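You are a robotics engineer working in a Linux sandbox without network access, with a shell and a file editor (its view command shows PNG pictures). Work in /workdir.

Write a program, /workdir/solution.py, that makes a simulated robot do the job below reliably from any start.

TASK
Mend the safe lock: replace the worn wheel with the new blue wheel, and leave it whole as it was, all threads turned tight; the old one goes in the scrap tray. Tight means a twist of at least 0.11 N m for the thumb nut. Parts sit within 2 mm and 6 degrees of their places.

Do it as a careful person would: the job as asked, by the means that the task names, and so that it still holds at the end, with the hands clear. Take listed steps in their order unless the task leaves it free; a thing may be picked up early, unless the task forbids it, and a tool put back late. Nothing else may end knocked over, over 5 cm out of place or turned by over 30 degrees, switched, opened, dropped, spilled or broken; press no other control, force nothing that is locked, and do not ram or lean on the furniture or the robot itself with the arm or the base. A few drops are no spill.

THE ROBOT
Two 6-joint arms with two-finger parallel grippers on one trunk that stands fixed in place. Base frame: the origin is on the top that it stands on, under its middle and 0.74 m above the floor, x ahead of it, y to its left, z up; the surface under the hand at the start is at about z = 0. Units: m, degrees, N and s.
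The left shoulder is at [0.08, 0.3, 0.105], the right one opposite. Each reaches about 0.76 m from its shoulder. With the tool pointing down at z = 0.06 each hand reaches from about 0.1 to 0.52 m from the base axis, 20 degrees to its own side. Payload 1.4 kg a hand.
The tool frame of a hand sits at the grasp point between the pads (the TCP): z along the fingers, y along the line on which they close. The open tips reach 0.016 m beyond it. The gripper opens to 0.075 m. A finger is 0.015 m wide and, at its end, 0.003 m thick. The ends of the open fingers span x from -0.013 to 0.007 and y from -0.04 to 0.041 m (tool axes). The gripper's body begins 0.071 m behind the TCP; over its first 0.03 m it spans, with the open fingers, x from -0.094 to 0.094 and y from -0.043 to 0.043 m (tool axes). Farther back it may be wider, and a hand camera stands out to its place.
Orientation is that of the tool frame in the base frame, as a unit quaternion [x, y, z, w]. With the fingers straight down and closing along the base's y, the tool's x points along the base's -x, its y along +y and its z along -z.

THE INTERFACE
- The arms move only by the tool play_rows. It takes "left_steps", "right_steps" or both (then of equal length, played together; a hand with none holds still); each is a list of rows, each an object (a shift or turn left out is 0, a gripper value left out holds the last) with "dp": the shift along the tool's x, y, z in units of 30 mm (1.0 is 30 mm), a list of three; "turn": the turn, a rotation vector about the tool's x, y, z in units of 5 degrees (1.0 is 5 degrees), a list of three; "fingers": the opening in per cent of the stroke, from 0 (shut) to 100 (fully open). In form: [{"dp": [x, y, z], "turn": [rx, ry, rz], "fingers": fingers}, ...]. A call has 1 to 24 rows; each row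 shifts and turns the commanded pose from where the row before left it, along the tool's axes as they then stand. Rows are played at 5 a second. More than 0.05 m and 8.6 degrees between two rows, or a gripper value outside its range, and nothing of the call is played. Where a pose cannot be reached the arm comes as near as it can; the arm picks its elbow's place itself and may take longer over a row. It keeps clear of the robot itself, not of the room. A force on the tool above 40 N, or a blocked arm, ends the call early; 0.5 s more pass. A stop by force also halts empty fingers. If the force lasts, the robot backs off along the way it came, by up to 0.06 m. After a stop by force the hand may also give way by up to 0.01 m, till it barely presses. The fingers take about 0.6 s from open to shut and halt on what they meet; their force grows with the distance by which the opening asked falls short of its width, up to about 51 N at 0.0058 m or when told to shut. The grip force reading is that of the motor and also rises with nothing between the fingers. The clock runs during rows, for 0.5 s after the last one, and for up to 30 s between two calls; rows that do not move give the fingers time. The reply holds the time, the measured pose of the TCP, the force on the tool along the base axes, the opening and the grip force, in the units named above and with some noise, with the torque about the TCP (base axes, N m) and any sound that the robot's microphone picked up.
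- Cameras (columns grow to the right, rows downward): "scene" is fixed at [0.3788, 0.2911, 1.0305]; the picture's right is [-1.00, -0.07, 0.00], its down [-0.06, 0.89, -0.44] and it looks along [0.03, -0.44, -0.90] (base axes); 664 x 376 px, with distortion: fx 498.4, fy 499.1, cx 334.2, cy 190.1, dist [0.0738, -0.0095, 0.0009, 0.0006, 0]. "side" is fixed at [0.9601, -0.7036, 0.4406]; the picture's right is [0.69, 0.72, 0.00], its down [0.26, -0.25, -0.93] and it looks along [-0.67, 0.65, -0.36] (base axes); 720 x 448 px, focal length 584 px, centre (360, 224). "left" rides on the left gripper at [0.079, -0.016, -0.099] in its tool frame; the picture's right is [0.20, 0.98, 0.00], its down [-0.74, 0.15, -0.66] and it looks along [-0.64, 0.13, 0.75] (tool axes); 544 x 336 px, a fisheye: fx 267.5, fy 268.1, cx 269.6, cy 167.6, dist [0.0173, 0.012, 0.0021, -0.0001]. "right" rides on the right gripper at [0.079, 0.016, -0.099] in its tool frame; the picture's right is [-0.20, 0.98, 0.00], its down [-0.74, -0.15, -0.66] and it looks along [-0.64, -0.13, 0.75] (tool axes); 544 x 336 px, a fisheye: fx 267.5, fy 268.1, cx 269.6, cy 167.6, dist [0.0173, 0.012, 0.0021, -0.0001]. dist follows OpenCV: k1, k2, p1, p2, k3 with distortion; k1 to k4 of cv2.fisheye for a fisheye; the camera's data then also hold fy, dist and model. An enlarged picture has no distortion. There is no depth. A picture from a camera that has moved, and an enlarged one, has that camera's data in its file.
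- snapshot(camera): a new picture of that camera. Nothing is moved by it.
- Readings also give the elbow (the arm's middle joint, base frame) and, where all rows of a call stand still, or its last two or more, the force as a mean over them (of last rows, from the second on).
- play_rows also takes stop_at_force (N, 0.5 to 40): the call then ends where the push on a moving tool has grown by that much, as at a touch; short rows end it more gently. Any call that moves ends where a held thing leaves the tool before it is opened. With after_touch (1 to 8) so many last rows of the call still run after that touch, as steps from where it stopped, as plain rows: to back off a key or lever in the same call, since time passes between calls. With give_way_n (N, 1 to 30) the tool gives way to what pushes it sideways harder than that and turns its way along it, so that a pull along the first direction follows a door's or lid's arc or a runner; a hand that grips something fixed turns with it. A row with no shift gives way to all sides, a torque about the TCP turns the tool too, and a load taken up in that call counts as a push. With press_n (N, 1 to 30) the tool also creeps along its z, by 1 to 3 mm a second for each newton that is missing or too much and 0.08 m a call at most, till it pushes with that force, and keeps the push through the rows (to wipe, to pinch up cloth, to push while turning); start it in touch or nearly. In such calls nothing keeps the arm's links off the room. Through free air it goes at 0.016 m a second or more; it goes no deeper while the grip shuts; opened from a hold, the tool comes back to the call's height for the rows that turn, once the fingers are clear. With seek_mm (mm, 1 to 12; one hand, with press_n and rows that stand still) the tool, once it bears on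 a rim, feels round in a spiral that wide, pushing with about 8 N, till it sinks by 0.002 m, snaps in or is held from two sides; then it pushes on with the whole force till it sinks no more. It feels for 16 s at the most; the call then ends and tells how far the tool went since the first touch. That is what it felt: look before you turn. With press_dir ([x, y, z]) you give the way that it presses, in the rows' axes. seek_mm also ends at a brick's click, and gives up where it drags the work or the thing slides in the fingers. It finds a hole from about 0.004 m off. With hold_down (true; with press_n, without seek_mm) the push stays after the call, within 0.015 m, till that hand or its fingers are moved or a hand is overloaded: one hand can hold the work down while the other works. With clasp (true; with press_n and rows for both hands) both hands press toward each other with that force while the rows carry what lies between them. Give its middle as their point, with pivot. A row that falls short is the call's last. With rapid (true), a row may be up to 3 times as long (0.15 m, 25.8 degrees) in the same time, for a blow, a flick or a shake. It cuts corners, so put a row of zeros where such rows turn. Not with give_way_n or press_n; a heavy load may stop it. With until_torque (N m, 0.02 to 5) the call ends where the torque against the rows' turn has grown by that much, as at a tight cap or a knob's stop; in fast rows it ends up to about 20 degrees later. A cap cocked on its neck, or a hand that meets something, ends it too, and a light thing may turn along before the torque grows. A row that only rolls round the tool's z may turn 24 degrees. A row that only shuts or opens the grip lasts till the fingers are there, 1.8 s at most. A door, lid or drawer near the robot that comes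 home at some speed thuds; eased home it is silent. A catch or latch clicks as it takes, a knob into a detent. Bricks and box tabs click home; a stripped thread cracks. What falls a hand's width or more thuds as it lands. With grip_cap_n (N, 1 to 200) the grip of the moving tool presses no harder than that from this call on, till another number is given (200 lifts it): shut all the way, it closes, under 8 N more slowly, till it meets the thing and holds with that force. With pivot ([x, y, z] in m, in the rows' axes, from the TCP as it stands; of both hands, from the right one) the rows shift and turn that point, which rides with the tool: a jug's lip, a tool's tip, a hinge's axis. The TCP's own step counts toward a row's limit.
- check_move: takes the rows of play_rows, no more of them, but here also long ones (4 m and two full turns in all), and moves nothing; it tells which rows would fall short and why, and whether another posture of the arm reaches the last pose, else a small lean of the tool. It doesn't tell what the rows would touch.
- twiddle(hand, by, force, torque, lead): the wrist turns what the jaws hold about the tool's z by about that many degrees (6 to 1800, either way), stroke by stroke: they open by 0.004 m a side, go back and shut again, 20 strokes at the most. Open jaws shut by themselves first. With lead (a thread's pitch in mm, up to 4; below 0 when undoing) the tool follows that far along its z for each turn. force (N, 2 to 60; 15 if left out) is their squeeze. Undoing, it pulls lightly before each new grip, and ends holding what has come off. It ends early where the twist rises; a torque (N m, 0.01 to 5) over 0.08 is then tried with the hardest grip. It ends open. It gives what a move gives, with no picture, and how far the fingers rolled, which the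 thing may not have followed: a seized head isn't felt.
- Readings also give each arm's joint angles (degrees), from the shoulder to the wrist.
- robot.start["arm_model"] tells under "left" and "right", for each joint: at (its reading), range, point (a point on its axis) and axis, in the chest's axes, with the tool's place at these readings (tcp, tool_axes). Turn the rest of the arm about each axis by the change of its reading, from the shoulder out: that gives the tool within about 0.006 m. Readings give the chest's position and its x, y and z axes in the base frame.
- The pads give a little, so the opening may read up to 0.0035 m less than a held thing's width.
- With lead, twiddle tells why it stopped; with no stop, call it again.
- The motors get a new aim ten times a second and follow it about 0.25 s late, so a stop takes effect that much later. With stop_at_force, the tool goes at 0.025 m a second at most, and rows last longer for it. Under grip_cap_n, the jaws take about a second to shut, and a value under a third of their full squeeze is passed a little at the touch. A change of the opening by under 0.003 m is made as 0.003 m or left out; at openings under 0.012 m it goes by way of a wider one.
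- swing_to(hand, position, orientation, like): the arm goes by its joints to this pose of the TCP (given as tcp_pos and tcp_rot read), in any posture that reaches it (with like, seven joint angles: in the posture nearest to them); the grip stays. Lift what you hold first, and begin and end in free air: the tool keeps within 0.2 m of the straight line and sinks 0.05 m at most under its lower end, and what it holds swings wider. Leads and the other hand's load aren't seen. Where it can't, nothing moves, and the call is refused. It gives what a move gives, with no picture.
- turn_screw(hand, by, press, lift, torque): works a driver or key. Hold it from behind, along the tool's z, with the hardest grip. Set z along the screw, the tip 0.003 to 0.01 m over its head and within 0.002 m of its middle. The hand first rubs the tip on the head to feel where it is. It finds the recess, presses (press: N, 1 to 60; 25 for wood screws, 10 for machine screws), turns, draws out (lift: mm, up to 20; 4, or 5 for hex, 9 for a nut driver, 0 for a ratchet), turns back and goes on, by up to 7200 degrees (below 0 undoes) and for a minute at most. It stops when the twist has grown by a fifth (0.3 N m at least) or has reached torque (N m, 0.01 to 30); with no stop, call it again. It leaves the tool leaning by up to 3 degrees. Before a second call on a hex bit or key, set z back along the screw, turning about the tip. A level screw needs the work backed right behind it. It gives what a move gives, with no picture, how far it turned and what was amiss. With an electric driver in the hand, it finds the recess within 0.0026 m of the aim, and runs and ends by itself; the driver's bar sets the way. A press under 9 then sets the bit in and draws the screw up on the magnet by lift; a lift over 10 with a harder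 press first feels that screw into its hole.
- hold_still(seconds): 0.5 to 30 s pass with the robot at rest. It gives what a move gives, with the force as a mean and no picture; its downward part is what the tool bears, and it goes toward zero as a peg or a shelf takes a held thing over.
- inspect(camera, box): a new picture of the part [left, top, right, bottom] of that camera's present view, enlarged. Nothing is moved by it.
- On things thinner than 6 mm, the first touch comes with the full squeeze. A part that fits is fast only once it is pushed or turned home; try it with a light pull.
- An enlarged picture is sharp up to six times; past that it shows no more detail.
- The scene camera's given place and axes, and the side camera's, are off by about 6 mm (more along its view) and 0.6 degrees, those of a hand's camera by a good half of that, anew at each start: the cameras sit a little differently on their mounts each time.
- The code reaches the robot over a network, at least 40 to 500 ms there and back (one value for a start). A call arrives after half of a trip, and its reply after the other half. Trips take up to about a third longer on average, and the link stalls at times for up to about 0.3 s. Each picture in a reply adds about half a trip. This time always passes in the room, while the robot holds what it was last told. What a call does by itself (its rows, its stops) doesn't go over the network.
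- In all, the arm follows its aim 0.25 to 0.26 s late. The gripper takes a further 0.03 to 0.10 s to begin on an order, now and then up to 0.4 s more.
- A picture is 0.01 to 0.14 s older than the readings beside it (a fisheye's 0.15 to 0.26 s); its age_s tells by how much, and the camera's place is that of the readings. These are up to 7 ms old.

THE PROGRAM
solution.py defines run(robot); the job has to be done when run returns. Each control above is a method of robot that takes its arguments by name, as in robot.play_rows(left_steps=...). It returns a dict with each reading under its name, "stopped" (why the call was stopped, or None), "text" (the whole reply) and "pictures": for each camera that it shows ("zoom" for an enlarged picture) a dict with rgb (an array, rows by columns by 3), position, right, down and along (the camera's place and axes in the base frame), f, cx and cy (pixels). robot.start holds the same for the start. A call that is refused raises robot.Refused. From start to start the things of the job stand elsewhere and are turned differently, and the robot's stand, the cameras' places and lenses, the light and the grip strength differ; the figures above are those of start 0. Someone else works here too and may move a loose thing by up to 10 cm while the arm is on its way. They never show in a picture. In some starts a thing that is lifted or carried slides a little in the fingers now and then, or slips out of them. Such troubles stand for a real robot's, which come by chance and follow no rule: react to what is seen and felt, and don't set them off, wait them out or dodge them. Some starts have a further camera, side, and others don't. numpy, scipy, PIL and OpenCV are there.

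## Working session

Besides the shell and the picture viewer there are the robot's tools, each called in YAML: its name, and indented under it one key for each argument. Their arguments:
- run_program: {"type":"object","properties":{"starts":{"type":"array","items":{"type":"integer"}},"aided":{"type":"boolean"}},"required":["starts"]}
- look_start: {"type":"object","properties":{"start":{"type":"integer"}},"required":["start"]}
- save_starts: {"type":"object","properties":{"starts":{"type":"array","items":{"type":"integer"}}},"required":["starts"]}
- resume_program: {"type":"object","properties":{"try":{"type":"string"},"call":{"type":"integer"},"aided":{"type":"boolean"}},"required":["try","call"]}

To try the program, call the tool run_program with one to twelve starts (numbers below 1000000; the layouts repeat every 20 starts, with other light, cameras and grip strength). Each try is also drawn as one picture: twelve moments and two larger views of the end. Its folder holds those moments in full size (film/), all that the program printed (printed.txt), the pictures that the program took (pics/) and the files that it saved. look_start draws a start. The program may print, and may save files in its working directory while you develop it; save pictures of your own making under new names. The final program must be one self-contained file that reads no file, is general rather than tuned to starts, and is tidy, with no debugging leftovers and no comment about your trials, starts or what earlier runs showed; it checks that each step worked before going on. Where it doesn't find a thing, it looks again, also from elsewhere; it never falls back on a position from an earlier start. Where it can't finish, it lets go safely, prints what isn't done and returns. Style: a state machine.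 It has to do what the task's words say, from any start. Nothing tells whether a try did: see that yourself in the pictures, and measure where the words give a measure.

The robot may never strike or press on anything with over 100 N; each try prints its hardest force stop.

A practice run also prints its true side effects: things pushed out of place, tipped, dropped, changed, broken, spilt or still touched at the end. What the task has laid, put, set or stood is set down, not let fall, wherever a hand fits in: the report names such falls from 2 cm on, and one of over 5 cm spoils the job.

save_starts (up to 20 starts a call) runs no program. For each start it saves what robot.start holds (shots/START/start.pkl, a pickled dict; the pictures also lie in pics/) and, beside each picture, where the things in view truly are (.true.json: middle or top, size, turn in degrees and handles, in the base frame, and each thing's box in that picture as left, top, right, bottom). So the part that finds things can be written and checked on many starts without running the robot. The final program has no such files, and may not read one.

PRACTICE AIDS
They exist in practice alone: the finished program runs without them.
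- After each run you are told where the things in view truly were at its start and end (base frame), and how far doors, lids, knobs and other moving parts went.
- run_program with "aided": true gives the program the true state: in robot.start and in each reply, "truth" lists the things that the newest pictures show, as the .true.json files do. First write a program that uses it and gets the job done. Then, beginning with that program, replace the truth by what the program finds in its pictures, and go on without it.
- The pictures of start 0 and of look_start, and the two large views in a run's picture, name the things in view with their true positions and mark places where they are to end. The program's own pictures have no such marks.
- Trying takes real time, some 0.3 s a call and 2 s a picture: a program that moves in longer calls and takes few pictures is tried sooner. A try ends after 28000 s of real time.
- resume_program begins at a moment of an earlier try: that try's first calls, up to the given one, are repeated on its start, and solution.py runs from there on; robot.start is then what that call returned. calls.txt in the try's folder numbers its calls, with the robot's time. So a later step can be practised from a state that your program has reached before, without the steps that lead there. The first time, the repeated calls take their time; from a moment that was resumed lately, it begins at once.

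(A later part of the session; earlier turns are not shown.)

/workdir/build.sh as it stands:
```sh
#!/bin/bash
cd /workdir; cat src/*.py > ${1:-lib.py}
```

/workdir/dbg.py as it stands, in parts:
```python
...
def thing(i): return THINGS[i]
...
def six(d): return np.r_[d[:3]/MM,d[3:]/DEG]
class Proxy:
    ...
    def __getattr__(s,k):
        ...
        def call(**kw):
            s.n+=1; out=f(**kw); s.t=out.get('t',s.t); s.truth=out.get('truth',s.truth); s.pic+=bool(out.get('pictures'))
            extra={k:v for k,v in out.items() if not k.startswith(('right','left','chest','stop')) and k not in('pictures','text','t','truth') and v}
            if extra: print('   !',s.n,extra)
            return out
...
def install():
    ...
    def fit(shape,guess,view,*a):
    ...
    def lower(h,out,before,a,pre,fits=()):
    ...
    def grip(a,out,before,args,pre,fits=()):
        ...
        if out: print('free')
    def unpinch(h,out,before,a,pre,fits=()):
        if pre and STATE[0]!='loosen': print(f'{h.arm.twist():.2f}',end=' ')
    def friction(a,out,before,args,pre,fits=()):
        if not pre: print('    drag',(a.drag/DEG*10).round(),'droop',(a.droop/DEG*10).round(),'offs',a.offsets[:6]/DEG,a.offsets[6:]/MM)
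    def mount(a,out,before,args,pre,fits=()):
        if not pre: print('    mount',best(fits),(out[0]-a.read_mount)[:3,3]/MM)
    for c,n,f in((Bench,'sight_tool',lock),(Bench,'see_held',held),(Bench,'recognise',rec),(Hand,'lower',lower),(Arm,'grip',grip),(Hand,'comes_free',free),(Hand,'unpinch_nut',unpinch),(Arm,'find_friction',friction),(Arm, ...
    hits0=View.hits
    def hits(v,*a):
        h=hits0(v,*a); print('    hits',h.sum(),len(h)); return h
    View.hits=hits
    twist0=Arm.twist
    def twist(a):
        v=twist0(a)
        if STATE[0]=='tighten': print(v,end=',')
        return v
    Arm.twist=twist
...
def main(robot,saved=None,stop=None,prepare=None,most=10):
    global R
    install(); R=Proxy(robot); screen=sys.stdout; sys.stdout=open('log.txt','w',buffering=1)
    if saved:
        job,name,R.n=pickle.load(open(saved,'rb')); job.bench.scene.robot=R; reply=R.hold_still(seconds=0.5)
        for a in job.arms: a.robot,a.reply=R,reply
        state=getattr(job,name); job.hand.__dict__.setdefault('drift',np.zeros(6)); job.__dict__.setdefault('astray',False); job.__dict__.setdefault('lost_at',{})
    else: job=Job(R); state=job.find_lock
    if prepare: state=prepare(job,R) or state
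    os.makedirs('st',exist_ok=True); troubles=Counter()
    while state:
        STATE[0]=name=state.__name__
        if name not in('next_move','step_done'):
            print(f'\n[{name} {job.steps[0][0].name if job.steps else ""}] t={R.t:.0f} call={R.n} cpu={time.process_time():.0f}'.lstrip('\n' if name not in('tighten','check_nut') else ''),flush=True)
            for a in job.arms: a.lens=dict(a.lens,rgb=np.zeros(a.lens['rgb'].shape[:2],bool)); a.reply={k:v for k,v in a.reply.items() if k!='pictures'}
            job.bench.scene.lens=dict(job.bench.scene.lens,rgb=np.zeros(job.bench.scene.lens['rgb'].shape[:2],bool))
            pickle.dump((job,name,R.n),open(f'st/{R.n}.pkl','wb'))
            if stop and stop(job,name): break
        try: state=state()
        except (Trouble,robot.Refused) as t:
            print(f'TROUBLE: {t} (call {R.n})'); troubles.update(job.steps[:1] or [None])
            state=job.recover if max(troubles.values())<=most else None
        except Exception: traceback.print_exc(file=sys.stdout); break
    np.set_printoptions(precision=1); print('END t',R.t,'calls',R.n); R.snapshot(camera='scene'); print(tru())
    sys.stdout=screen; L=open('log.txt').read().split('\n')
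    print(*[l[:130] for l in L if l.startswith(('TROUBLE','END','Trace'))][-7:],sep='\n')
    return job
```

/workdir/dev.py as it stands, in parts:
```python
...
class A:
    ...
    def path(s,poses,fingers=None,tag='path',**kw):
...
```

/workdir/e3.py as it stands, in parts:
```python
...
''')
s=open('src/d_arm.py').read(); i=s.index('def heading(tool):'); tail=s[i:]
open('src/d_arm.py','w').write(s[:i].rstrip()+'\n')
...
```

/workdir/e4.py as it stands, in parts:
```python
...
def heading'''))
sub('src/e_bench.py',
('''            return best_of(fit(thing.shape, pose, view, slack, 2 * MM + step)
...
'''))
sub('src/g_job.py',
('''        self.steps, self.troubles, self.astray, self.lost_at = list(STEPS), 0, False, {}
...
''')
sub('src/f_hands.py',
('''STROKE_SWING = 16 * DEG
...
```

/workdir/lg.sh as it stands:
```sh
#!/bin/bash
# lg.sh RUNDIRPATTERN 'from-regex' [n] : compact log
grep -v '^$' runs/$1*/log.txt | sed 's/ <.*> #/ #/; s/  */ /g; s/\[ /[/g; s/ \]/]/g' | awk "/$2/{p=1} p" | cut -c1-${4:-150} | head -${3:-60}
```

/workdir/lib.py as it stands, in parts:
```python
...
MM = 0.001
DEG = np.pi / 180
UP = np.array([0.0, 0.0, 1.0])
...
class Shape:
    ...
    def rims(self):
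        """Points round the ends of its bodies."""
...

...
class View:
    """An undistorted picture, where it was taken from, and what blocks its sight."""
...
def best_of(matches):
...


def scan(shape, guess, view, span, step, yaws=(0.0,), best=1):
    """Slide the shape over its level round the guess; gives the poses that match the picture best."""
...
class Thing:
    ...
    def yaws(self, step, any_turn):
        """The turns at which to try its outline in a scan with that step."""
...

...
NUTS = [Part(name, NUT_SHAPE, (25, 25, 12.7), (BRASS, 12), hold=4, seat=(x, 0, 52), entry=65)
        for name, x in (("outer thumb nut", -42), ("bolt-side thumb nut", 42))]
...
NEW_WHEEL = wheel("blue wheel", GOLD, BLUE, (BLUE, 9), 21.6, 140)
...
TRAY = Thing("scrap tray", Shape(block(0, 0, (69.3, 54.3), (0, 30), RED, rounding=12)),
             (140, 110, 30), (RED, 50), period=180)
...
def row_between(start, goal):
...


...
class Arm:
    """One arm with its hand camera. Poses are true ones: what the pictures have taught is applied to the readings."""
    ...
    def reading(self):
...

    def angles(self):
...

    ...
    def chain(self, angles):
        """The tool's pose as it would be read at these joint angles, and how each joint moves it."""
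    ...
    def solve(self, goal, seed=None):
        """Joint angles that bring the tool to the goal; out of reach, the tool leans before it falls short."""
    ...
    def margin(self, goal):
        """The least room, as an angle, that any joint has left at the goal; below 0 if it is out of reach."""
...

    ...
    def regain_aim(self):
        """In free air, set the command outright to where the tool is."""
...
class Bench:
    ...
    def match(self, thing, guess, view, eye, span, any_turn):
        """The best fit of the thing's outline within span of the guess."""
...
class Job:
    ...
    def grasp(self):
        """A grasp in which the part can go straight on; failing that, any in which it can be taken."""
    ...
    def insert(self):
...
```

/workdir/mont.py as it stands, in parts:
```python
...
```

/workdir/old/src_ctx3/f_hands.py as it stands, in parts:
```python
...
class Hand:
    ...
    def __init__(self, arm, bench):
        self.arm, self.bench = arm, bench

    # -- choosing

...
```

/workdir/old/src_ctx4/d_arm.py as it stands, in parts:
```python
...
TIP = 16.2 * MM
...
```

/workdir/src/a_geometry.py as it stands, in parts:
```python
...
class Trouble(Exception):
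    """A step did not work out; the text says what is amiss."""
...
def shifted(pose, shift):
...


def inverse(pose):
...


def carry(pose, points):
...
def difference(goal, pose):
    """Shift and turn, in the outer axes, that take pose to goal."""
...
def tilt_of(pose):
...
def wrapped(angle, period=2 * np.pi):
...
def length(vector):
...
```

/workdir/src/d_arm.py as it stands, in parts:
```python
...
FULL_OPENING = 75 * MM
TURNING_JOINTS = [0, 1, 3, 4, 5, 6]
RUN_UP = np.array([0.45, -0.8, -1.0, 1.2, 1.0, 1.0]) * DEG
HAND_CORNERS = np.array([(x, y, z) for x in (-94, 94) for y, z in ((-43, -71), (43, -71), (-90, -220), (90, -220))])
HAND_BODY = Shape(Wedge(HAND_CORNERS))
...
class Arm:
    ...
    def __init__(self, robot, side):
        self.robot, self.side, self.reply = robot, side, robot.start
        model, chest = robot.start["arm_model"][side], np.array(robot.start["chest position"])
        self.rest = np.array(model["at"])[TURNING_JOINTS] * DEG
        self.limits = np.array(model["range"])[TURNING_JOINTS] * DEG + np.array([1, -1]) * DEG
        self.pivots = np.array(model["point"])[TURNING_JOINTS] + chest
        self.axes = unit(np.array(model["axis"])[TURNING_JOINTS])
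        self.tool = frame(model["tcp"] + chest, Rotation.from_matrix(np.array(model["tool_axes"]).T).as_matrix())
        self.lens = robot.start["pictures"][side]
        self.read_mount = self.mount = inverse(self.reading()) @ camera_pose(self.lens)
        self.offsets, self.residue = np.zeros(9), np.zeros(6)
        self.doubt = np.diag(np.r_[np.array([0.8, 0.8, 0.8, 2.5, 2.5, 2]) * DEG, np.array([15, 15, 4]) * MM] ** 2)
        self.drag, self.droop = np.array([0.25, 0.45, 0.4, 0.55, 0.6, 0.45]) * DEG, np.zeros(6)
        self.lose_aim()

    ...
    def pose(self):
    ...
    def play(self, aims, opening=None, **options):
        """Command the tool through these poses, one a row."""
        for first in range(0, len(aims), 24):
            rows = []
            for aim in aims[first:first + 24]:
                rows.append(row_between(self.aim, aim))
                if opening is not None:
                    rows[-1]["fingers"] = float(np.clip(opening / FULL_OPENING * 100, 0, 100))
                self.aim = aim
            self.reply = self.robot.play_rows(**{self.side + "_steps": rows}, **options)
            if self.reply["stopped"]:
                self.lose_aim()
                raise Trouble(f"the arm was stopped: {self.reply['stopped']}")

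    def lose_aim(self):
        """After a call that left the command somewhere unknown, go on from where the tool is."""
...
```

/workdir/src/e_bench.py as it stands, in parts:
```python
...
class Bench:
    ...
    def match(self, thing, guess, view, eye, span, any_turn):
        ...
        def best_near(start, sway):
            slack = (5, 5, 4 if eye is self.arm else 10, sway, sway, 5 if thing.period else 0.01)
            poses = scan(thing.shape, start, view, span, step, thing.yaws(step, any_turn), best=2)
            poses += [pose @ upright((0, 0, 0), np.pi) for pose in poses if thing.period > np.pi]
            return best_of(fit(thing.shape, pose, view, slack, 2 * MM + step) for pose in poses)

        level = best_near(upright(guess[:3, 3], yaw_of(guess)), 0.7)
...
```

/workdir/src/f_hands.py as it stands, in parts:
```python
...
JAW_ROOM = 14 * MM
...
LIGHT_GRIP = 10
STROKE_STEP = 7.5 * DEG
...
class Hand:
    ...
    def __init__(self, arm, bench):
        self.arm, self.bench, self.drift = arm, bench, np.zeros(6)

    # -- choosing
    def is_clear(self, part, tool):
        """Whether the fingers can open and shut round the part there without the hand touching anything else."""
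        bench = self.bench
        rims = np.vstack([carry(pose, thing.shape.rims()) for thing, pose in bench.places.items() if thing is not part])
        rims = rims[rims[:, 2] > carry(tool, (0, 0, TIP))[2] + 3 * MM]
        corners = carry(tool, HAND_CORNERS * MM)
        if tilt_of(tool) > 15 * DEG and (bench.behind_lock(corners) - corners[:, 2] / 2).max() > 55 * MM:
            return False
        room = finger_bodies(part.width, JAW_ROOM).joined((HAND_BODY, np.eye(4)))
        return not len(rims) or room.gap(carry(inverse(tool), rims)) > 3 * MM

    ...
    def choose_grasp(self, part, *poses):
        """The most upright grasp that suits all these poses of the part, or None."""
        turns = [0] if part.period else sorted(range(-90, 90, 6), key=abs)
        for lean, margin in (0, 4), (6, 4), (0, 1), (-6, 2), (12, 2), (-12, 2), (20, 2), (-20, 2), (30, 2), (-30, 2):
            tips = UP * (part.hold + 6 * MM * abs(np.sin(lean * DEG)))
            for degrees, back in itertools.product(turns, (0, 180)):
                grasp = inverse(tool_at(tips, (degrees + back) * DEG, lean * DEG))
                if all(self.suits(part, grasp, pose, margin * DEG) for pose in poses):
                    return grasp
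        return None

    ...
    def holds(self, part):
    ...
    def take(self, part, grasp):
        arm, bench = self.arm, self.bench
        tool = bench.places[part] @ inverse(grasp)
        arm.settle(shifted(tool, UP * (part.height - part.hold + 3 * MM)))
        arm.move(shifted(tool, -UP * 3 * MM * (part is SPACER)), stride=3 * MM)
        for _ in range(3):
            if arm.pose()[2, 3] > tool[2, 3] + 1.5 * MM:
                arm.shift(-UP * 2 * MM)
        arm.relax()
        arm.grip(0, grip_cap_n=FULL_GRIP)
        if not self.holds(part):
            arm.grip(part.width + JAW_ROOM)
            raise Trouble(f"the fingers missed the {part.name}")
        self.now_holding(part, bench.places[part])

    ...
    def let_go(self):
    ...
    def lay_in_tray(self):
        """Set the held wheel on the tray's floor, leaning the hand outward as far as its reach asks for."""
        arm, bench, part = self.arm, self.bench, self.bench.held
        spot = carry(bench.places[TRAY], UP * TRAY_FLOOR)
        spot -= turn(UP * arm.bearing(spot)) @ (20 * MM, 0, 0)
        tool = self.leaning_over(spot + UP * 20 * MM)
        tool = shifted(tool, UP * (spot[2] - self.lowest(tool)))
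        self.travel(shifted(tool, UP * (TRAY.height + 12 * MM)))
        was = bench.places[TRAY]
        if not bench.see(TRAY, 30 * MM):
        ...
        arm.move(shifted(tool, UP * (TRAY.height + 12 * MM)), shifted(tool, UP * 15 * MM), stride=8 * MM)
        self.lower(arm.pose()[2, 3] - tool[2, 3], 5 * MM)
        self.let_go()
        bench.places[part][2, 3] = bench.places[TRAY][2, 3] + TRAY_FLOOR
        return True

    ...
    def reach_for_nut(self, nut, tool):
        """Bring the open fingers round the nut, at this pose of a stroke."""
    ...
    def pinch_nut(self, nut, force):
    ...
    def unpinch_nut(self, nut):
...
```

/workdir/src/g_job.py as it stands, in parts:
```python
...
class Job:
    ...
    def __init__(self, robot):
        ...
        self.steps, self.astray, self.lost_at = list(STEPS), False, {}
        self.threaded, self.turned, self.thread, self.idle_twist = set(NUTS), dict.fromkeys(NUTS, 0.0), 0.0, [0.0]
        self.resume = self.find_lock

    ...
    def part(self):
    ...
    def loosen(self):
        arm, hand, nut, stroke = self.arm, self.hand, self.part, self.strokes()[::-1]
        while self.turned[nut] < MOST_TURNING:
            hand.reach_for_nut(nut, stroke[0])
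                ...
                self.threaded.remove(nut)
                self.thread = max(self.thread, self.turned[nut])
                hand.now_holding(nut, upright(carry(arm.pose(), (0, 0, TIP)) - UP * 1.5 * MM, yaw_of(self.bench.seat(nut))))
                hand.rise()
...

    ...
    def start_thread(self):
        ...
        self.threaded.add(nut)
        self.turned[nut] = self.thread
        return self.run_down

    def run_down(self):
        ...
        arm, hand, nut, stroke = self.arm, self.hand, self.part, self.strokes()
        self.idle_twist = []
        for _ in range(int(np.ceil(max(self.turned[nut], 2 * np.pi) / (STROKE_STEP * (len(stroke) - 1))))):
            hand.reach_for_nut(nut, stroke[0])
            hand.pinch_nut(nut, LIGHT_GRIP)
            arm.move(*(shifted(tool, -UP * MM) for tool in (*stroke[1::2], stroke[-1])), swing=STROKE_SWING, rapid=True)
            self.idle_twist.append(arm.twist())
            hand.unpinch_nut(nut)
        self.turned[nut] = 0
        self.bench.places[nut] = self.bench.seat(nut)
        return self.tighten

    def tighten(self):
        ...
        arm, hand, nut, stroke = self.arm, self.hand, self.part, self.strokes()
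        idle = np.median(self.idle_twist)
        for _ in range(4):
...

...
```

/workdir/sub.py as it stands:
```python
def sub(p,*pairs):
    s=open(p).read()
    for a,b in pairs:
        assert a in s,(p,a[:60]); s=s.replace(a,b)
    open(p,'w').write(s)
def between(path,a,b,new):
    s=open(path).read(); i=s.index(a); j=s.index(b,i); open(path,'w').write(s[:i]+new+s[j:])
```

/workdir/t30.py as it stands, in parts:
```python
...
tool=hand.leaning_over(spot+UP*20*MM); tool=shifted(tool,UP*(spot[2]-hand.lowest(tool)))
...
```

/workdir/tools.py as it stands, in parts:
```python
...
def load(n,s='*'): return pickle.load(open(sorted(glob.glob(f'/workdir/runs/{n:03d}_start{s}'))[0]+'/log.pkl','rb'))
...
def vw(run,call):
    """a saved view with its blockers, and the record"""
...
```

```bash
cd /workdir && sed 's/ <.*> #/ #/; s/  */ /g; s/\[ /[/g' runs/036_start66/log.txt | cut -c1-460 | head -40
```

```text
[scrap worn wheel] t=581 call=402 cpu=1
PLAY 403 1 aim-read [-0.8 -3. 0.8 0. 0.2 -0.7] q [43.9 34.9 64.3 79.1 86.5 44.5] ['right_grip_force', 'right_joint angles', 'right_elbow', "right joints allow a turn about the tool's z of", 'truth', 'pictures']
 t: 582.2 | left_tcp_pos: [0.3065, 0.2956, 0.1262] | left_tcp_rot: [-0.002, 1.0, -0.004, -0.001] | left_force: [-0.5, -0.5, 0.1] | left_mean force: [0.13, -0.04, -0.06] | left_moment: [-0.02, -0.02, -0.01] | left_gripper_width: 0.0751 | left_grip_force: 0.1 | left_joint angles: [0.5, 4.1, 0.0, 100.1, 75.9, 89.5, 0.7] | left_elbow: [0.0989, 0.3001, 0.368] | right_tcp_pos: [0.3182, 0.0059, 0.1028] | right_tcp_rot: [0.005, 0.999, 0.032, -0.01
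PLAY 404 12 aim-read [108.2 -46.2 -5.8 5.7 -14.2 11.3] q [35.1 59.6 19.6 82.5 92.7 19.7] ['right_joint angles', 'right_elbow', 'right hand out of reach, approached as far as the arm can', "right joints allow a turn about the tool's z of", 'truth', 'pictures']
 t: 584.5 | left_tcp_pos: [0.3065, 0.2956, 0.1262] | left_tcp_rot: [-0.002, 1.0, -0.004, -0.001] | left_force: [0.5, -0.2, 0.3] | left_moment: [-0.03, 0.06, 0.03] | left_gripper_width: 0.0751 | left_grip_force: 0.1 | left_joint angles: [0.5, 4.1, 0.0, 100.1, 75.9, 89.5, 0.7] | left_elbow: [0.0989, 0.3001, 0.368] | right_tcp_pos: [0.4759, 0.0009, 0.1021] | right_tcp_rot: [-0.128, 0.979, 0.053, 0.152] | right_force: [-2.4, -1.0, -1.4] | right_
PLAY 405 4 aim-read [119.8 -39.3 4.8 7.5 -15.5 11.2] q [35.1 55.3 37.4 72.5 92.6 19.4] ['right_joint angles', 'right_elbow', "right joints allow a turn about the tool's z of", 'truth', 'pictures']
 t: 585.9 | left_tcp_pos: [0.3065, 0.2956, 0.1262] | left_tcp_rot: [-0.002, 1.0, -0.004, -0.001] | left_force: [0.6, 1.1, -0.8] | left_moment: [-0.02, 0.03, 0.01] | left_gripper_width: 0.0751 | left_grip_force: 0.0 | left_joint angles: [0.5, 4.1, 0.0, 100.1, 75.9, 89.5, 0.7] | left_elbow: [0.0989, 0.3001, 0.368] | right_tcp_pos: [0.4699, -0.0035, 0.0607] | right_tcp_rot: [-0.132, 0.983, 0.039, 0.125] | right_force: [5.2, 4.0, -0.2] | right_m
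 see scrap tra Arm True 1.00/78 [606.2 -28.8 -5.7] y0.6 t0 d [0.9 -6.6 -5.7] #406
PLAY 407 6 aim-read [125.3 -36.9 6.5 7.4 -15.8 11.1] q [34.4 52.4 46.2 66.1 92.4 18.6] ['right_joint angles', 'right_elbow', "right joints allow a turn about the tool's z of", 'truth', 'pictures']
 t: 588.1 | left_tcp_pos: [0.3065, 0.2956, 0.1262] | left_tcp_rot: [-0.002, 1.0, -0.004, -0.001] | left_force: [0.0, -0.4, -0.1] | left_moment: [0.02, 0.01, 0.01] | left_gripper_width: 0.0751 | left_grip_force: 0.1 | left_joint angles: [0.5, 4.1, 0.0, 100.1, 75.9, 89.5, 0.7] | left_elbow: [0.0989, 0.3001, 0.368] | right_tcp_pos: [0.4714, -0.0098, 0.0452] | right_tcp_rot: [-0.133, 0.982, 0.041, 0.128] | right_force: [6.0, 4.9, 0.3] | right_mo
PLAY 408 7 aim-read [130.1 -34.2 5. 7.5 -15.9 11. ] q [34.5 50.2 54.5 60.1 92.4 18.6] ['right_joint angles', 'right_elbow', "right joints allow a turn about the tool's z of", 'truth', 'pictures']
 t: 590.2 | left_tcp_pos: [0.3065, 0.2956, 0.1262] | left_tcp_rot: [-0.002, 1.0, -0.004, -0.001] | left_force: [0.6, -0.2, -0.5] | left_moment: [0.01, 0.01, -0.01] | left_gripper_width: 0.0751 | left_grip_force: 0.0 | left_joint angles: [0.5, 4.1, 0.0, 100.1, 75.9, 89.5, 0.7] | left_elbow: [0.0989, 0.3001, 0.368] | right_tcp_pos: [0.4666, -0.0125, 0.0266] | right_tcp_rot: [-0.134, 0.982, 0.041, 0.127] | right_force: [2.8, 2.3, -0.1] | right_
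 lower [19.5 5. ] short 0.9 at [458.4 -9.5 9.2] F [2.8, 2.3, -0.1]
PLAY 409 3 aim-read [110.2 -63.1 -33.6 5.2 -12.8 10.6] q [46.5 55.6 36.8 86.2 91.2 42.1] ['right_joint angles', 'right_elbow', "right joints allow a turn about the tool's z of", 'truth', 'pictures']
 t: 591.4 | left_tcp_pos: [0.3065, 0.2956, 0.1262] | left_tcp_rot: [-0.002, 1.0, -0.004, -0.001] | left_force: [0.1, 0.7, -0.3] | left_moment: [0.04, 0.01, -0.04] | left_gripper_width: 0.0751 | left_grip_force: 0.1 | left_joint angles: [0.5, 4.1, 0.0, 100.1, 75.9, 89.5, 0.7] | left_elbow: [0.0989, 0.3001, 0.368] | right_tcp_pos: [0.3569, 0.0501, 0.0623] | right_tcp_rot: [-0.038, 0.999, 0.001, 0.017] | right_force: [-0.7, 0.2, -1.9] | right_m
PLAY 410 1 aim-read [110.3 -64. -33.5 5.2 -12.8 10.6] q [46.6 55.7 36.6 86.2 91.3 42.2] ['right_grip_force', 'right_joint angles', 'right_elbow', "right joints allow a turn about the tool's z of", 'truth', 'pictures']
 t: 592.4 | left_tcp_pos: [0.3065, 0.2956, 0.1262] | left_tcp_rot: [-0.002, 1.0, -0.004, -0.001] | left_force: [0.1, 0.8, 0.3] | left_mean force: [-0.03, 0.11, -0.13] | left_moment: [-0.01, 0.0, 0.01] | left_gripper_width: 0.0751 | left_grip_force: 0.1 | left_joint angles: [0.5, 4.1, 0.0, 100.1, 75.9, 89.5, 0.7] | left_elbow: [0.0989, 0.3001, 0.368] | right_tcp_pos: [0.3568, 0.051, 0.0622] | right_tcp_rot: [-0.038, 0.999, 0.001, 0.017] | rig
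PLAY 411 4 aim-read [109.7 -64.4 -19.2 4.9 -12.4 10.6] q [46.6 55.7 36.6 86.3 91.3 42.2] ['right_joint angles', 'right_elbow', 'right hand out of reach, approached as far as the arm can', "right joints allow a turn about the tool's z of", 'truth', 'pictures']
 t: 593.1 | left_tcp_pos: [0.3065, 0.2956, 0.1262] | left_tcp_rot: [-0.002, 1.0, -0.004, -0.001] | left_force: [-0.8, 0.2, -0.7] | left_moment: [-0.01, 0.03, -0.01] | left_gripper_width: 0.0751 | left_grip_force: 0.1 | left_joint angles: [0.5, 4.1, 0.0, 100.1, 75.9, 89.5, 0.7] | left_elbow: [0.0989, 0.3001, 0.368] | right_tcp_pos: [0.3568, 0.051, 0.0622] | right_tcp_rot: [-0.038, 0.999, 0.001, 0.017] | right_force: [1.4, 1.0, 0.4] | right_mo
PLAY 412 7 aim-read [110.9 -62.7 33. 5.3 -12.6 10.7] q [46.6 55.7 37.1 86.3 91.3 42.2] ['right_joint angles', 'right_elbow', 'right hand out of reach, approached as far as the arm can', "right joints allow a turn about the tool's z of", 'truth', 'pictures']
 t: 594.2 | left_tcp_pos: [0.3065, 0.2956, 0.1262] | left_tcp_rot: [-0.002, 1.0, -0.004, -0.001] | left_force: [0.5, 0.8, 0.1] | left_moment: [0.01, -0.04, -0.01] | left_gripper_width: 0.0751 | left_grip_force: 0.1 | left_joint angles: [0.5, 4.1, 0.0, 100.1, 75.9, 89.5, 0.7] | left_elbow: [0.0989, 0.3001, 0.368] | right_tcp_pos: [0.3553, 0.0491, 0.0599] | right_tcp_rot: [-0.038, 0.999, -0.003, 0.012] | right_force: [2.3, 2.2, 0.6] | right_mo
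 see worn whee Arm True 0.90/157 n1.5 [347.2 50.5 11. ] y6.8 t0 d [0.1 -0.1 12.7] #413
TROUBLE: the worn wheel is not seen in the tray (call 413)
[recover worn wheel] t=594 call=413 cpu=2
END t 594.2 calls 413
<green [320. 0. 14.] y0.0 t0> <wheel [320. 0. 19.] y0.0 t0> <blue w [100. -50. 16.] y0.0 t0> <wheel [191. -83. 2.] y0.0 t0> <red wh [278. -156. 4.] y0.0 t0> <drive [187. -29. 4.] y-30.0 t0> <lock h [413. -128. 22.] y0.0 t0> <thumb [277. -85. 7.] y-108.0 t0> <thumb [316. -110. 7.] y84.0 t0> <worn w [362. 45. 12.] y6.0 t0> <scrap [620. -30. 15.] y0.0 t0>
```

```bash
cd /workdir && cat > solution.py <<'EOF'
import sys; sys.path.insert(0,'/workdir')
import dbg
from dbg import *
def run(robot):
    arm=Arm(robot,'left'); arm.regain_aim()
    def go(q):
        p=arm.chain(np.array(q,float)*DEG)[0]
        arm.reply=robot.swing_to(hand='left',position=p[:3,3].tolist(),orientation=Rotation.from_matrix(p[:3,:3]).as_quat().tolist(),like=arm.reply['left_joint angles']); arm.aim=p
    def sweep(q,j,values):
        go(q); out=[]
        for v in values:
            q=list(q); q[j]=v; p=arm.chain(np.array(q,float)*DEG)[0]
            arm.reply=r=robot.play_rows(left_steps=[row_between(arm.aim,p)]); arm.aim=p
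            k=[(k[10:22],r[k]) for k in r if k.startswith('left hand')]
            out.append(f'{v}:{arm.angles()[j]/DEG:.1f}'+(str(k) if k else ''))
            if k: break
        print('joint',j,*out)
    sweep([10,35,60,80,90,30],3,[83,85,86,87,88,89,90,91,92,94,96])
    sweep([10,45,40,60,90,0],2,[36,33,30,27,24,21,18,16,14,12])
    sweep([10,25,70,70,90,105],5,[110,114,116,117,118,119,120,122,124])
    sweep([10,40,45,80,90,30],3,[83,85,86,87,88,89,90,91,92,94,96])
    print('fk-read',six(difference(arm.chain(arm.angles())[0],arm.reading())))
EOF
```

```text
(no output)
```

run_program:
  starts: [76]
  aided: true

```text
start 76: the program ran to its end; ended at 45 s after 38 calls; force stops 0; side effects: none; picture: runs/037_start76/film.png
truly, at the start (base frame, m): blue wheel middle [0.53, 0.389, 0.016], turned -135.0 degrees; lock hood middle [0.41, 0.198, 0.03], turned -135.0 degrees; thumb nut middle [0.44, 0.228, 0.058], turned -135.0 degrees; thumb nut middle [0.38, 0.168, 0.058], turned -135.0 degrees; scrap top [0.177, 0.007, 0.004], turned -135.0 degrees; relocker box middle [0.311, -0.41, 0.035], turned -135.0 degrees; leaflet middle [0.593, 0.109, 0.133], turned -143.0 degrees; scrap tray middle [0.177, 0.007, 0.015], turned -135.0 degrees
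truly, at the end (base frame, m): blue wheel middle [0.53, 0.389, 0.016], turned -135.0 degrees; lock hood middle [0.41, 0.198, 0.03], turned -135.0 degrees; thumb nut middle [0.44, 0.228, 0.058], turned -135.0 degrees; thumb nut middle [0.38, 0.168, 0.058], turned -135.0 degrees; scrap top [0.177, 0.007, 0.004], turned -135.0 degrees; leaflet middle [0.593, 0.109, 0.133], turned -143.0 degrees; relocker box middle [0.311, -0.41, 0.035], turned -135.0 degrees; scrap tray middle [0.177, 0.007, 0.015], turned -135.0 degrees
joint 3 83:81.9 85:84.6 86:85.1 87:86.9 88:87.0 89:87.3 90:87.3[('out of reach', 'row 1 (row 1: joint 4 at its end (1 is at the shoulder); short by 0.004 m and 1.0 degrees)')]
joint 2 36:37.0 33:36.4 30:32.8 27:27.2 24:22.2 21:18.2 18:16.0 16:14.5 14:13.4 12:14.0
joint 5 110:109.6 114:113.6 116:115.3 117:116.5 118:117.1 119:117.2 120:117.2 122:117.2 124:117.2
joint 3 83:82.3 85:84.1 86:85.1 87:86.6 88:86.8 89:87.2 90:87.2[('out of reach', 'row 1 (row 1: joint 4 at its end (1 is at the shoulder); short by 0.004 m and 1.0 degrees)')]
fk-read [ 0.1 -0.1 -0.1  0.   0.1 -0.1]
```

```bash
cd /workdir && sed -n '411,440p' runs/035_start76/calls.txt | awk '{printf "%s:%s ",$1,$4}'; echo; cat > t31.py <<'EOF'
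import dbg,pickle
from dbg import *
for c in 410,434:
    job,name,n=pickle.load(open(f'runs/035_start76/st/{c}.pkl','rb'))
    arm,hand,bench=job.arm,job.hand,job.bench
    arm.fouls_robot=lambda g:False
    p=bench.places[NEW_WHEEL]; g=job.grasp(); tool=p@inverse(g)
    print(name,'droop',arm.droop/DEG,'drag',arm.drag/DEG,'offs',arm.offsets[:6]/DEG,'now',arm.posture/DEG)
    for h in 0,8,21,66: print(h,tilt_of(tool)/DEG,arm.margin(shifted(tool,UP*h*MM))/DEG,arm.solve(shifted(tool,UP*h*MM))[0]/DEG)
EOF
python3 t31.py
```

```text
411:play_rows 412:play_rows 413:play_rows 414:inspect 415:play_rows 416:play_rows 417:play_rows 418:play_rows 419:play_rows 420:play_rows 421:play_rows 422:play_rows 423:play_rows 424:play_rows 425:play_rows 426:play_rows 427:play_rows 428:play_rows 429:play_rows 430:swing_to 431:play_rows 432:play_rows 433:play_rows 434:inspect 435:play_rows 436:play_rows 437:play_rows 438:play_rows 439:inspect 440:play_rows 
pick droop [ 0.1 -0.3  1.  -0.7 -0.2  0.3] drag [0.3 0.9 0.4 0.6 0.4 0.5] offs [ 0.1  0.2 -0.1  1.3  0.2 -6.2] now [-12.7  55.9  27.9  87.   92.8  38.1]
0 6.000000000000208 12.959509721166985 [-13.1  55.5  43.9  74.   92.8  37.6]
8 6.000000000000208 10.840409025368652 [-13.1  55.8  41.4  76.2  92.8  37.6]
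21 6.000000000000208 7.0053580937672555 [-13.1  56.8  36.6  80.   92.8  37.6]
66 6.000000000000208 -3.2278959665156375 [-13.2  56.2  27.1  87.   92.7  37.7]
pick droop [-0.3 -1.5  1.9 -1.6 -0.4 -0.1] drag [0.3 0.9 0.4 0.6 0.4 0.5] offs [ 0.1  0.2 -0.1  1.3  0.2 -6.2] now [-13.2  58.1  23.2  86.6  92.9  38.1]
0 6.000000000000086 12.37451981408727 [-12.9  55.9  42.9  74.6  92.9  37.8]
8 6.000000000000086 10.20849298810579 [-12.9  56.3  40.4  76.8  92.9  37.8]
21 6.000000000000086 6.2507812014555215 [-12.9  57.3  35.3  80.7  92.9  37.8]
66 6.000000000000086 -3.5102490157555843 [-13.   56.1  26.9  87.   92.7  37.9]
```

```bash
cd /workdir && cat > e5.py <<'EOF'
from sub import *
sub('src/d_arm.py',
('''TURNING_JOINTS = [0, 1, 3, 4, 5, 6]
''','''TURNING_JOINTS = [0, 1, 3, 4, 5, 6]
ELBOW, LEAST_BEND = 2, 22 * DEG
'''),
('''        self.pivots = np.array(model["point"])''','''        self.limits[ELBOW, 0] = LEAST_BEND
        self.pivots = np.array(model["point"])'''),
('''            if self.reply["stopped"]:
                self.lose_aim()
                raise Trouble(f"the arm was stopped: {self.reply['stopped']}")
''','''            self.check_aim()

    def check_aim(self):
        """A call that was stopped, or that ran out of reach, has left the command elsewhere than meant."""
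        stopped, miss = self.reply["stopped"], length(difference(self.aim, self.reading())[:3])
        if stopped or miss > 30 * MM or any("out of reach" in name for name in self.reply):
            self.lose_aim()
            if stopped or miss > 10 * MM:
                raise Trouble(f"the arm ended {miss / MM:.0f} mm from its aim: {stopped or 'it could not follow'}")
'''))
sub('src/f_hands.py',
('''        self.arm, self.bench, self.drift = arm, bench, np.zeros(6)
''','''        self.arm, self.bench = arm, bench
        self.drift, self.missed_grips = np.zeros(6), 0
'''),
('''        rims = rims[rims[:, 2] > carry(tool, (0, 0, TIP))[2] + 3 * MM]
''','''        rims = rims[rims[:, 2] > carry(tool, (0, 0, TIP))[2] - part.hold + 2 * MM]
'''),
('''        """The most upright grasp that suits all these poses of the part, or None."""
        turns = [0] if part.period else sorted(range(-90, 90, 6), key=abs)
''','''        """The most upright grasp that suits all these poses of the part, or None; misses make it try other sides."""
        favoured = wrapped(self.missed_grips // 2 * 66, 180)
        turns = [0] if part.period else sorted(range(-90, 90, 6), key=lambda degrees: abs(degrees - favoured))
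'''),
('''        if not self.holds(part):
            arm.grip(part.width + JAW_ROOM)
            raise Trouble(f"the fingers missed the {part.name}")
''','''        self.missed_grips = 0 if self.holds(part) else self.missed_grips + 1
        if self.missed_grips:
            raise Trouble(f"the fingers missed the {part.name}")
'''),
('''        self.lower(arm.pose()[2, 3] - tool[2, 3], 5 * MM)
        self.let_go()
''','''        if self.lower(arm.pose()[2, 3] - tool[2, 3], 5 * MM) > 12 * MM:
            raise Trouble("something is in the way in the scrap tray")
        self.let_go()
'''))
sub('src/g_job.py',
('''self.threaded, self.turned, self.thread, self.idle_twist = set(NUTS), dict.fromkeys(NUTS, 0.0), 0.0, [0.0]''',
 '''self.threaded, self.undone, self.thread, self.idle_twists = set(NUTS), dict.fromkeys(NUTS, 0.0), 0.0, [0.0]'''),
('''                self.thread = max(self.thread, self.turned[nut])
''','''                self.undone[nut] = self.thread = max(self.thread, self.undone[nut])
'''),
('''        self.turned[nut] = self.thread
''',''),
('''        self.idle_twist = []
        for _ in range(int(np.ceil(max(self.turned[nut], 2 * np.pi) / (STROKE_STEP * (len(stroke) - 1))))):
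            hand.reach_for_nut(nut, stroke[0])
            hand.pinch_nut(nut, LIGHT_GRIP)
''','''        while self.undone[nut] > STROKE_STEP:
            hand.reach_for_nut(nut, stroke[0])
            hand.pinch_nut(nut, LIGHT_GRIP)
            self.undone[nut] -= STROKE_STEP * (len(stroke) - 1)
'''),
('''self.idle_twist.append(arm.twist())
            hand.unpinch_nut(nut)
        self.turned[nut] = 0
''','''self.idle_twists.append(arm.twist())
            hand.unpinch_nut(nut)
'''),
('''np.median(self.idle_twist)''','''np.median(self.idle_twists[-12:])'''),
('self.turned[','self.undone['))
sub('dbg.py',
('''if not k.startswith(('right','left','chest','stop')) and k not in('pictures','text','t','truth') and v}''',
 '''if not k.startswith(('right_','left_','chest','stop','right joints allow','left joints allow')) and k not in('pictures','text','t','truth') and v and 'would fall' not in k}'''),
('''job.__dict__.setdefault('lost_at',{})
''','''job.__dict__.setdefault('lost_at',{}); job.hand.__dict__.setdefault('missed_grips',0)
        for a in job.arms: a.limits[ELBOW,0]=LEAST_BEND
        if hasattr(job,'turned'): job.undone=job.turned; job.idle_twists=job.idle_twist; job.__dict__.setdefault('thread',max(job.turned.values()))
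'''),
('''    hits0=View.hits
''','''    settle0=Arm.settle; miss0=Arm.joint_miss; LAGS=[]
    def joint_miss(a):
        m=miss0(a); LAGS.append((m,difference(a.pose(),a.goal))); return m
    def settle(a,*args,**k):
        LAGS.clear(); ok=settle0(a,*args,**k)
        if not ok:
            print('    UNSETTLED',R.n,'q',a.posture/DEG,'droop',a.droop/DEG)
            for m,d in LAGS: print('       lag',m/DEG,'miss',d[:3]/MM)
        return ok
    Arm.settle,Arm.joint_miss=settle,joint_miss
    hits0=View.hits
'''))
EOF
python3 e5.py && ./build.sh && python3 t30.py | tail -12 && sed -i 's/^job,name,n=pickle.load.*/&\njob.arm.limits[2,0]=LEAST_BEND/' t30.py && python3 t30.py | tail -12
```

```text
    [43.8 34.9 65.2 78.7 86.5 44.5] [317.4   3.6  99.2]
play 1 end [317.4   2.9 103.6] -1.2941469528660567 3.9065030423258964 posture [43.8 34.9 65.2 78.7 86.5 44.5]
    [42.7 37.5 60.4 79.  88.1 41.2] [338.5   4.3  99.7]
    [40.4 43.  50.3 79.3 90.7 34.2] [382.3   4.3 100.9]
    [38.  50.  37.5 80.3 92.2 27. ] [427.7   4.3 102.3]
    [35.1 62.2 13.8 86.  92.4 19.4] [474.1   0.6 103.8]
    [31.4 59.6 20.6 75.4 91.  11.3] [516.7 -14.2 103. ]
    [27.2 60.5 20.6 68.2 88.   3.2] [560.5 -32.9 103.4]
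play 12 end [584.1 -45.3  96.3] 27.845412552780104 33.65479084921121 posture [25.  61.1 20.6 64.6 85.9 -0.6]
    [25.  62.  20.6 64.1 85.9 -0.7] [583.6 -43.3  96.1]
    [25.  63.7 20.6 63.2 85.9 -0.7] [586.6 -42.   80.8]
play 4 end [589.7 -42.8  65.5] 27.84300312293799 32.17255445292924 posture [25.  64.5 20.6 62.7 85.9 -0.7]
    [43.8 34.9 65.2 78.7 86.5 44.5] [317.4   3.6  99.2]
play 1 end [317.4   2.9 103.6] -1.2941469528660567 3.9065030423258964 posture [43.8 34.9 65.2 78.7 86.5 44.5]
    [42.7 37.5 60.4 79.  88.1 41.2] [338.5   4.3  99.7]
    [40.4 43.  50.3 79.3 90.7 34.2] [382.3   4.3 100.9]
    [38.  50.  37.5 80.3 92.2 27. ] [427.7   4.3 102.3]
    [35.1 58.2 22.  81.5 92.4 19.4] [474.2   0.7 103.9]
    [31.4 58.7 22.  73.2 91.  11.3] [521.6 -11.3 106.1]
    [27.2 59.7 22.  64.9 88.1  3.4] [569.  -28.6 108.4]
play 12 end [596.8 -39.6 108.4] 27.91283735675057 37.80673267825719 posture [25.  60.3 22.  60.7 86.  -0.4]
    [25.  61.2 22.  60.7 86.  -0.5] [592.7 -39.2 101. ]
    [25.  62.9 22.  60.6 85.9 -0.6] [592.8 -39.2  83.9]
play 4 end [596.9 -39.5  73.9] 27.914807086029505 34.62893620228946 posture [25.  63.8 22.  60.5 85.9 -0.6]
```

```bash
cd /workdir && cat > solution.py <<'EOF'
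import sys; sys.path.insert(0,'/workdir')
import dbg
def run(robot):
    dbg.main(robot,saved='/workdir/runs/035_start66/st/401.pkl',stop=lambda j,n:n=='check_seat',most=6)
EOF
```

```text
(no output)
```

resume_program:
  try: "035_start66"
  call: 401
  aided: true

```text
start 66: the program ran to its end; ended at 645 s after 47 calls; force stops 0; side effects: none; picture: runs/038_start66/film.png
truly, at the start (base frame, m): blue wheel middle [0.1, -0.05, 0.016], turned 0.0 degrees; lock hood middle [0.32, 0.0, 0.03], turned 0.0 degrees; thumb nut middle [0.278, 0.0, 0.058], turned 0.0 degrees; thumb nut middle [0.362, 0.0, 0.058], turned 0.0 degrees; scrap top [0.62, -0.03, 0.004], turned 0.0 degrees; leaflet middle [0.433, 0.202, 0.133], turned 14.0 degrees; scrap tray middle [0.62, -0.03, 0.015], turned 0.0 degrees
truly, at the end (base frame, m): green wheel middle [0.32, 0.0, 0.014], turned 0.0 degrees; wheel spacer middle [0.32, 0.0, 0.019], turned 0.0 degrees; blue wheel middle [0.32, 0.0, 0.025], turned 0.0 degrees; wheel spacer middle [0.191, -0.083, 0.002], turned 0.0 degrees; red wheel middle [0.278, -0.156, 0.004], turned 0.0 degrees; drive cam middle [0.187, -0.029, 0.004], turned -30.0 degrees; lock hood middle [0.413, -0.128, 0.022], turned 0.0 degrees; thumb nut middle [0.277, -0.085, 0.007], turned -108.0 degrees; thumb nut middle [0.316, -0.11, 0.007], turned 84.0 degrees; worn wheel middle [0.62, -0.034, 0.008], turned 26.0 degrees; scrap top [0.62, -0.03, 0.004], turned 0.0 degrees; leaflet middle [0.433, 0.202, 0.133], turned 14.0 degrees; scrap tray middle [0.62, -0.03, 0.015], turned 0.0 degrees
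END t 644.5 calls 447
```

```bash
cd /workdir && ./lg.sh 038_start66 'scrap' 30 170; sed -i 's/401.pkl/415.pkl/; s/check_seat/insert/' solution.py; ls runs/035_start66/st | sort -n | sed -n '/^4[01]/p' | tr '\n' ' '
```

```text
[scrap worn wheel] t=581 call=402 cpu=0
 see scrap tra Arm True 0.61/85 [625. -22.9 1.5] y-0.4 t0 d [19.8 -0.6 1.5] #406
 lower [6.5 5.] short 3.8 at [611.7 -27.4 21.5] F [0.2, -0.2, 1.9]
 see worn whee Arm True 0.98/170 n-1.5 [614.1 -26.7 10.1] y25.4 t0 d [2.9 -1.4 4.7] #413
worn wheel: put in the scrap tray
[approach blue wheel] t=596 call=413 cpu=1
 see blue whee Arm True 0.97/168 n0.0 [85.6 -42.8 13.4] y0.5 t0 d [-1.2 4.3 1.4] #418
[pick blue wheel] t=604 call=418 cpu=2
 see blue whee Arm True 0.97/169 n-0.5 [86.1 -42.4 13.6] y0.0 t0 d [0.5 0.4 0.2] #423
 grip 44.9 tips [87.3 -43.1 15.9] h 0 tilt 0 F [0.9, 0.9, -0.8]
 held 0.92/143 n0.0 [0.5 -0.1 -0.2 0. -0.3 0.] #429
[insert blue wheel] t=618 call=429 cpu=3
 lock 0.93/298 [-0.2 -0.3 -1.3 0.1 0.4 0.2] held-seat [0.2 1.3 35.9 0.2 -0. 0.2] #434
 held 0.84/131 n0.5 [0. 0. -0. -0.1 -0.1 -0.5] #435
 lower drift [0. 0. 0.] [7. 7.] short -7.8 at [305.6 5.3 40.2] F [0.8, 0.9, 0.7]
 lower [18.6 4.] short -0.7 at [306.1 5.5 20.9] F [-0.1, 1.5, 3.9]
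[check_seat blue wheel] t=644 call=447 cpu=4
END t 644.5 calls 447
<green [320. 0. 14.] y0.0 t0> <wheel [320. 0. 19.] y0.0 t0> <blue w [320. 0. 25.] y0.0 t0> <wheel [191. -83. 2.] y0.0 t0> <red wh [278. -156. 4.] y0.0 t0> <drive [187. -2
401.pkl 412.pkl 415.pkl 417.pkl 
```

```bash
cd /workdir && ls runs/038_start66/*.jpg; grep -h 'see scrap' runs/0{29,30,35}*/log.txt | sed 's/ <.*> #/ #/; s/  */ /g' | grep Arm | cut -c1-100; rm -f v/m.png; python3 -c "
import cv2,glob
cv2.imwrite('v/m.png',cv2.imread(glob.glob('runs/038_start66/bad_406*')[0]))"
```

```text
runs/038_start66/bad_406_see.jpg
 see scrap tra Arm True 0.84/103 [674.6 -91.5 -1.7] y0.1 t0 d [ 7.6 -1.1 -1.7] #408
 see scrap tra Arm True 0.76/120 [ 269.4 -225.3 4.2] y-89.3 t0 d [ 1.5 -4.8 4.2] #411
 see scrap tra Arm True 0.74/116 [ 278.9 -224.3 5.6] y-89.9 t0 d [ 3.3 -12.3 5.6] #401
 see scrap tra Arm True 0.93/124 [184.1 0.7 4.8] y-135.2 t0 d [-1.9 -1.6 4.8] #393
 see scrap tra Arm True 0.60/81 [655.1 -27.4 0.4] y-0.6 t0 d [21.8 0.4 0.4] #392
 see scrap tra Arm True 0.94/129 [160. 18.7 2.4] y-134.8 t0 d [-2.9 1.9 2.4] #446
 see scrap tra Arm True 0.86/138 [ 270.4 -204.1 4.4] y-89.7 t0 d [-1.6 -2.8 4.4] #406
 see scrap tra Arm True 0.73/112 [ 266. -233.7 2.9] y-90.0 t0 d [-3.8 -6.5 2.9] #398
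 see scrap tra Arm True 0.73/107 [ 275. -232.4 4.3] y-90.0 t0 d [ -0.5 -10.5 4.3] #400
 see scrap tra Arm True 0.85/108 [679.3 -88.6 -1.4] y-0.4 t0 d [ 6.7 -0.2 -1.4] #392
 see scrap tra Arm True 1.00/80 [609.1 -26.3 1.3] y0.6 t0 d [ 3.9 -4. 1.3] #405
 see scrap tra Arm True 0.94/122 [173. 9.8 3. ] y-135.7 t0 d [-3.5 -4.9 3. ] #399
```

View /workdir/v/m.png

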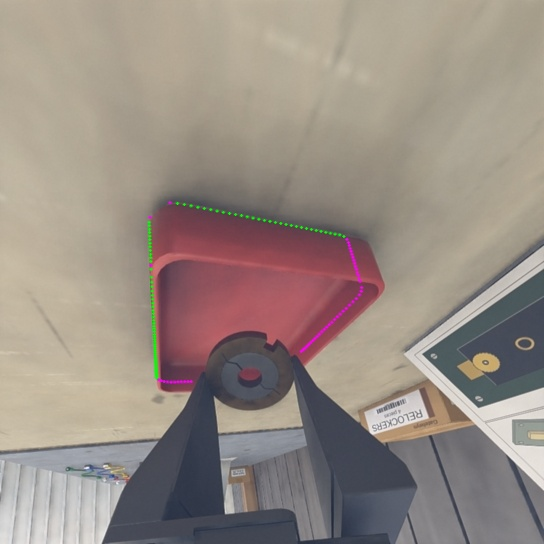

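```bash
cd /workdir && sed -n '/def vw/,/^def /p' tools.py | head -20; cat > t32.py <<'EOF'
import dbg,glob,re,tools
from dbg import *
for f in sorted(glob.glob('runs/03[0-8]*/log.txt')+glob.glob('runs/029*/log.txt')):
    for l in open(f):
        m=re.match(r'\s+see scrap tra Arm True.*?\[([^\]]*)\].* d \[([^\]]*)\].*#(\d+)',l)
        if not m: continue
        view,rec=tools.vw(f.split('/')[1],int(m[3])); g=rec['places'][TRAY]; step=2.5*MM
        poses=scan(TRAY.shape,g,view,30*MM,step,TRAY.yaws(step,False),best=2); sl=(5,5,4,.7,.7,5)
        a=best_of(fit(TRAY.shape,p,view,sl,4.5*MM) for p in poses)
        out=[]
        for reach in 10,16:
            w=fit(TRAY.shape,a.pose,view,(15,15,12,1.5,1.5,5),reach*MM); b=fit(TRAY.shape,w.pose,view,sl,4.5*MM)
            out.append(f'{b.share:.2f} {(b.pose-g)[:3,3]/MM} t{tilt_of(b.pose)/DEG:.1f}')
        print(f.split('/')[1][:11],f'{a.share:.2f}',(a.pose-g)[:3,3]/MM,'|',' | '.join(out))
EOF
python3 t32.py
```

```text
def vw(run,call):
    """a saved view with its blockers, and the record"""
    d=pickle.load(open(glob.glob(f'/workdir/runs/{run}*/vw/{call}.pkl')[0],'rb'))
    bl=[(t.shape,p) for t,p in d['places'].items() if t not in d['subjects'] and t not in (STAND,TRAY)]
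    if d['hand']:
        d['tool']=tool=d['pose']@inverse(d['mount']); bl.append((finger_bodies(d['opening']),tool))
        if d['held'] and d['held'] not in d['subjects']: bl.append((d['held'].shape,tool@d['in_hand']))
    return View(dict(rgb=cv2.imdecode(d['jpg'],1),f=d['f'],cx=d['centre'][0]+.5,cy=d['centre'][1]+.5),d['pose'],bl),d
029_start20 0.83 [ 7.6 -1.  -1.7] | 0.81 [ 7.6 -0.9 -2.1] t1.3 | 0.81 [ 7.6 -0.9 -2.1] t1.3
029_start8 0.76 [ 1.5 -4.8  4.2] | 0.76 [ 1.5 -4.8  4.1] t0.7 | 0.76 [ 1.5 -4.8  4.1] t0.7
030_start10 0.76 [  3.3 -12.4   5.6] | 0.76 [  3.3 -12.5   5.6] t1.6 | 0.76 [  3.3 -12.5   5.6] t1.6
030_start35 0.93 [-1.8 -1.7  4.8] | 0.93 [-1.8 -1.7  4.7] t0.7 | 0.93 [-1.8 -1.7  4.7] t0.7
030_start46 0.60 [21.3  0.3  1. ] | 0.86 [13.   1.1 11.7] t1.5 | 0.86 [13.   1.1 11.7] t1.5
030_start56 0.95 [-2.9  1.9  2.3] | 0.95 [-2.9  1.9  2.3] t0.2 | 0.95 [-2.9  1.9  2.3] t0.2
035_start11 0.71 [ 1.6 -4.3  2.5] | 0.72 [ 1.7 -4.4  2.5] t1.1 | 0.71 [ 1.4 -4.3  2.6] t0.9
035_start12 0.75 [-4.  -6.7  3.1] | 0.75 [-4.  -6.7  3.1] t0.2 | 0.73 [-4.  -6.7  3.1] t0.2
035_start13 0.74 [ -0.5 -10.4   4.4] | 0.73 [ -0.4 -10.5   4.3] t0.6 | 0.73 [ -0.4 -10.5   4.3] t0.5
035_start60 0.89 [ 6.7 -0.  -1.6] | 0.94 [ 6.9  0.3 -2.1] t1.4 | 0.94 [ 6.9  0.3 -2.1] t1.4
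035_start66 0.96 [ 3.7 -4.   1.4] | 0.96 [ 3.7 -4.1  1.5] t1.6 | 0.96 [ 3.7 -4.1  1.5] t1.6
035_start76 0.96 [-3.5 -5.   2.9] | 0.95 [-3.5 -5.   2.8] t0.5 | 0.95 [-3.5 -5.   2.8] t0.5
036_start66 1.00 [ 0.9 -6.5 -5.7] | 0.97 [ 0.7 -6.7 -5.6] t2.3 | 0.96 [ 0.7 -6.7 -5.6] t2.3
038_start66 0.57 [22.8 19.  -1.5] | 0.57 [23.8 19.9 -1.7] t1.9 | 0.83 [12.3 -0.4 12.6] t1.1
```

```bash
cd /workdir && cat > e6.py <<'EOF'
from sub import *
sub('src/e_bench.py',
('''            return best_of(fit(thing.shape, pose, view, slack, 2 * MM + step) for pose in poses)
''','''            poses += [fit(thing.shape, pose, view, (15, 15, 12, 1.5, 1.5, 5), 16 * MM).pose for pose in poses if thing is TRAY]
            return best_of(fit(thing.shape, pose, view, slack, 2 * MM + step) for pose in poses)
'''))
sub('src/f_hands.py',('tool[2, 3], 5 * MM) > 12 * MM','tool[2, 3], 8 * MM) > 12 * MM'))
EOF
python3 e6.py && ./build.sh && cat solution.py
```

```text
import sys; sys.path.insert(0,'/workdir')
import dbg
def run(robot):
    dbg.main(robot,saved='/workdir/runs/035_start66/st/415.pkl',stop=lambda j,n:n=='insert',most=6)
```

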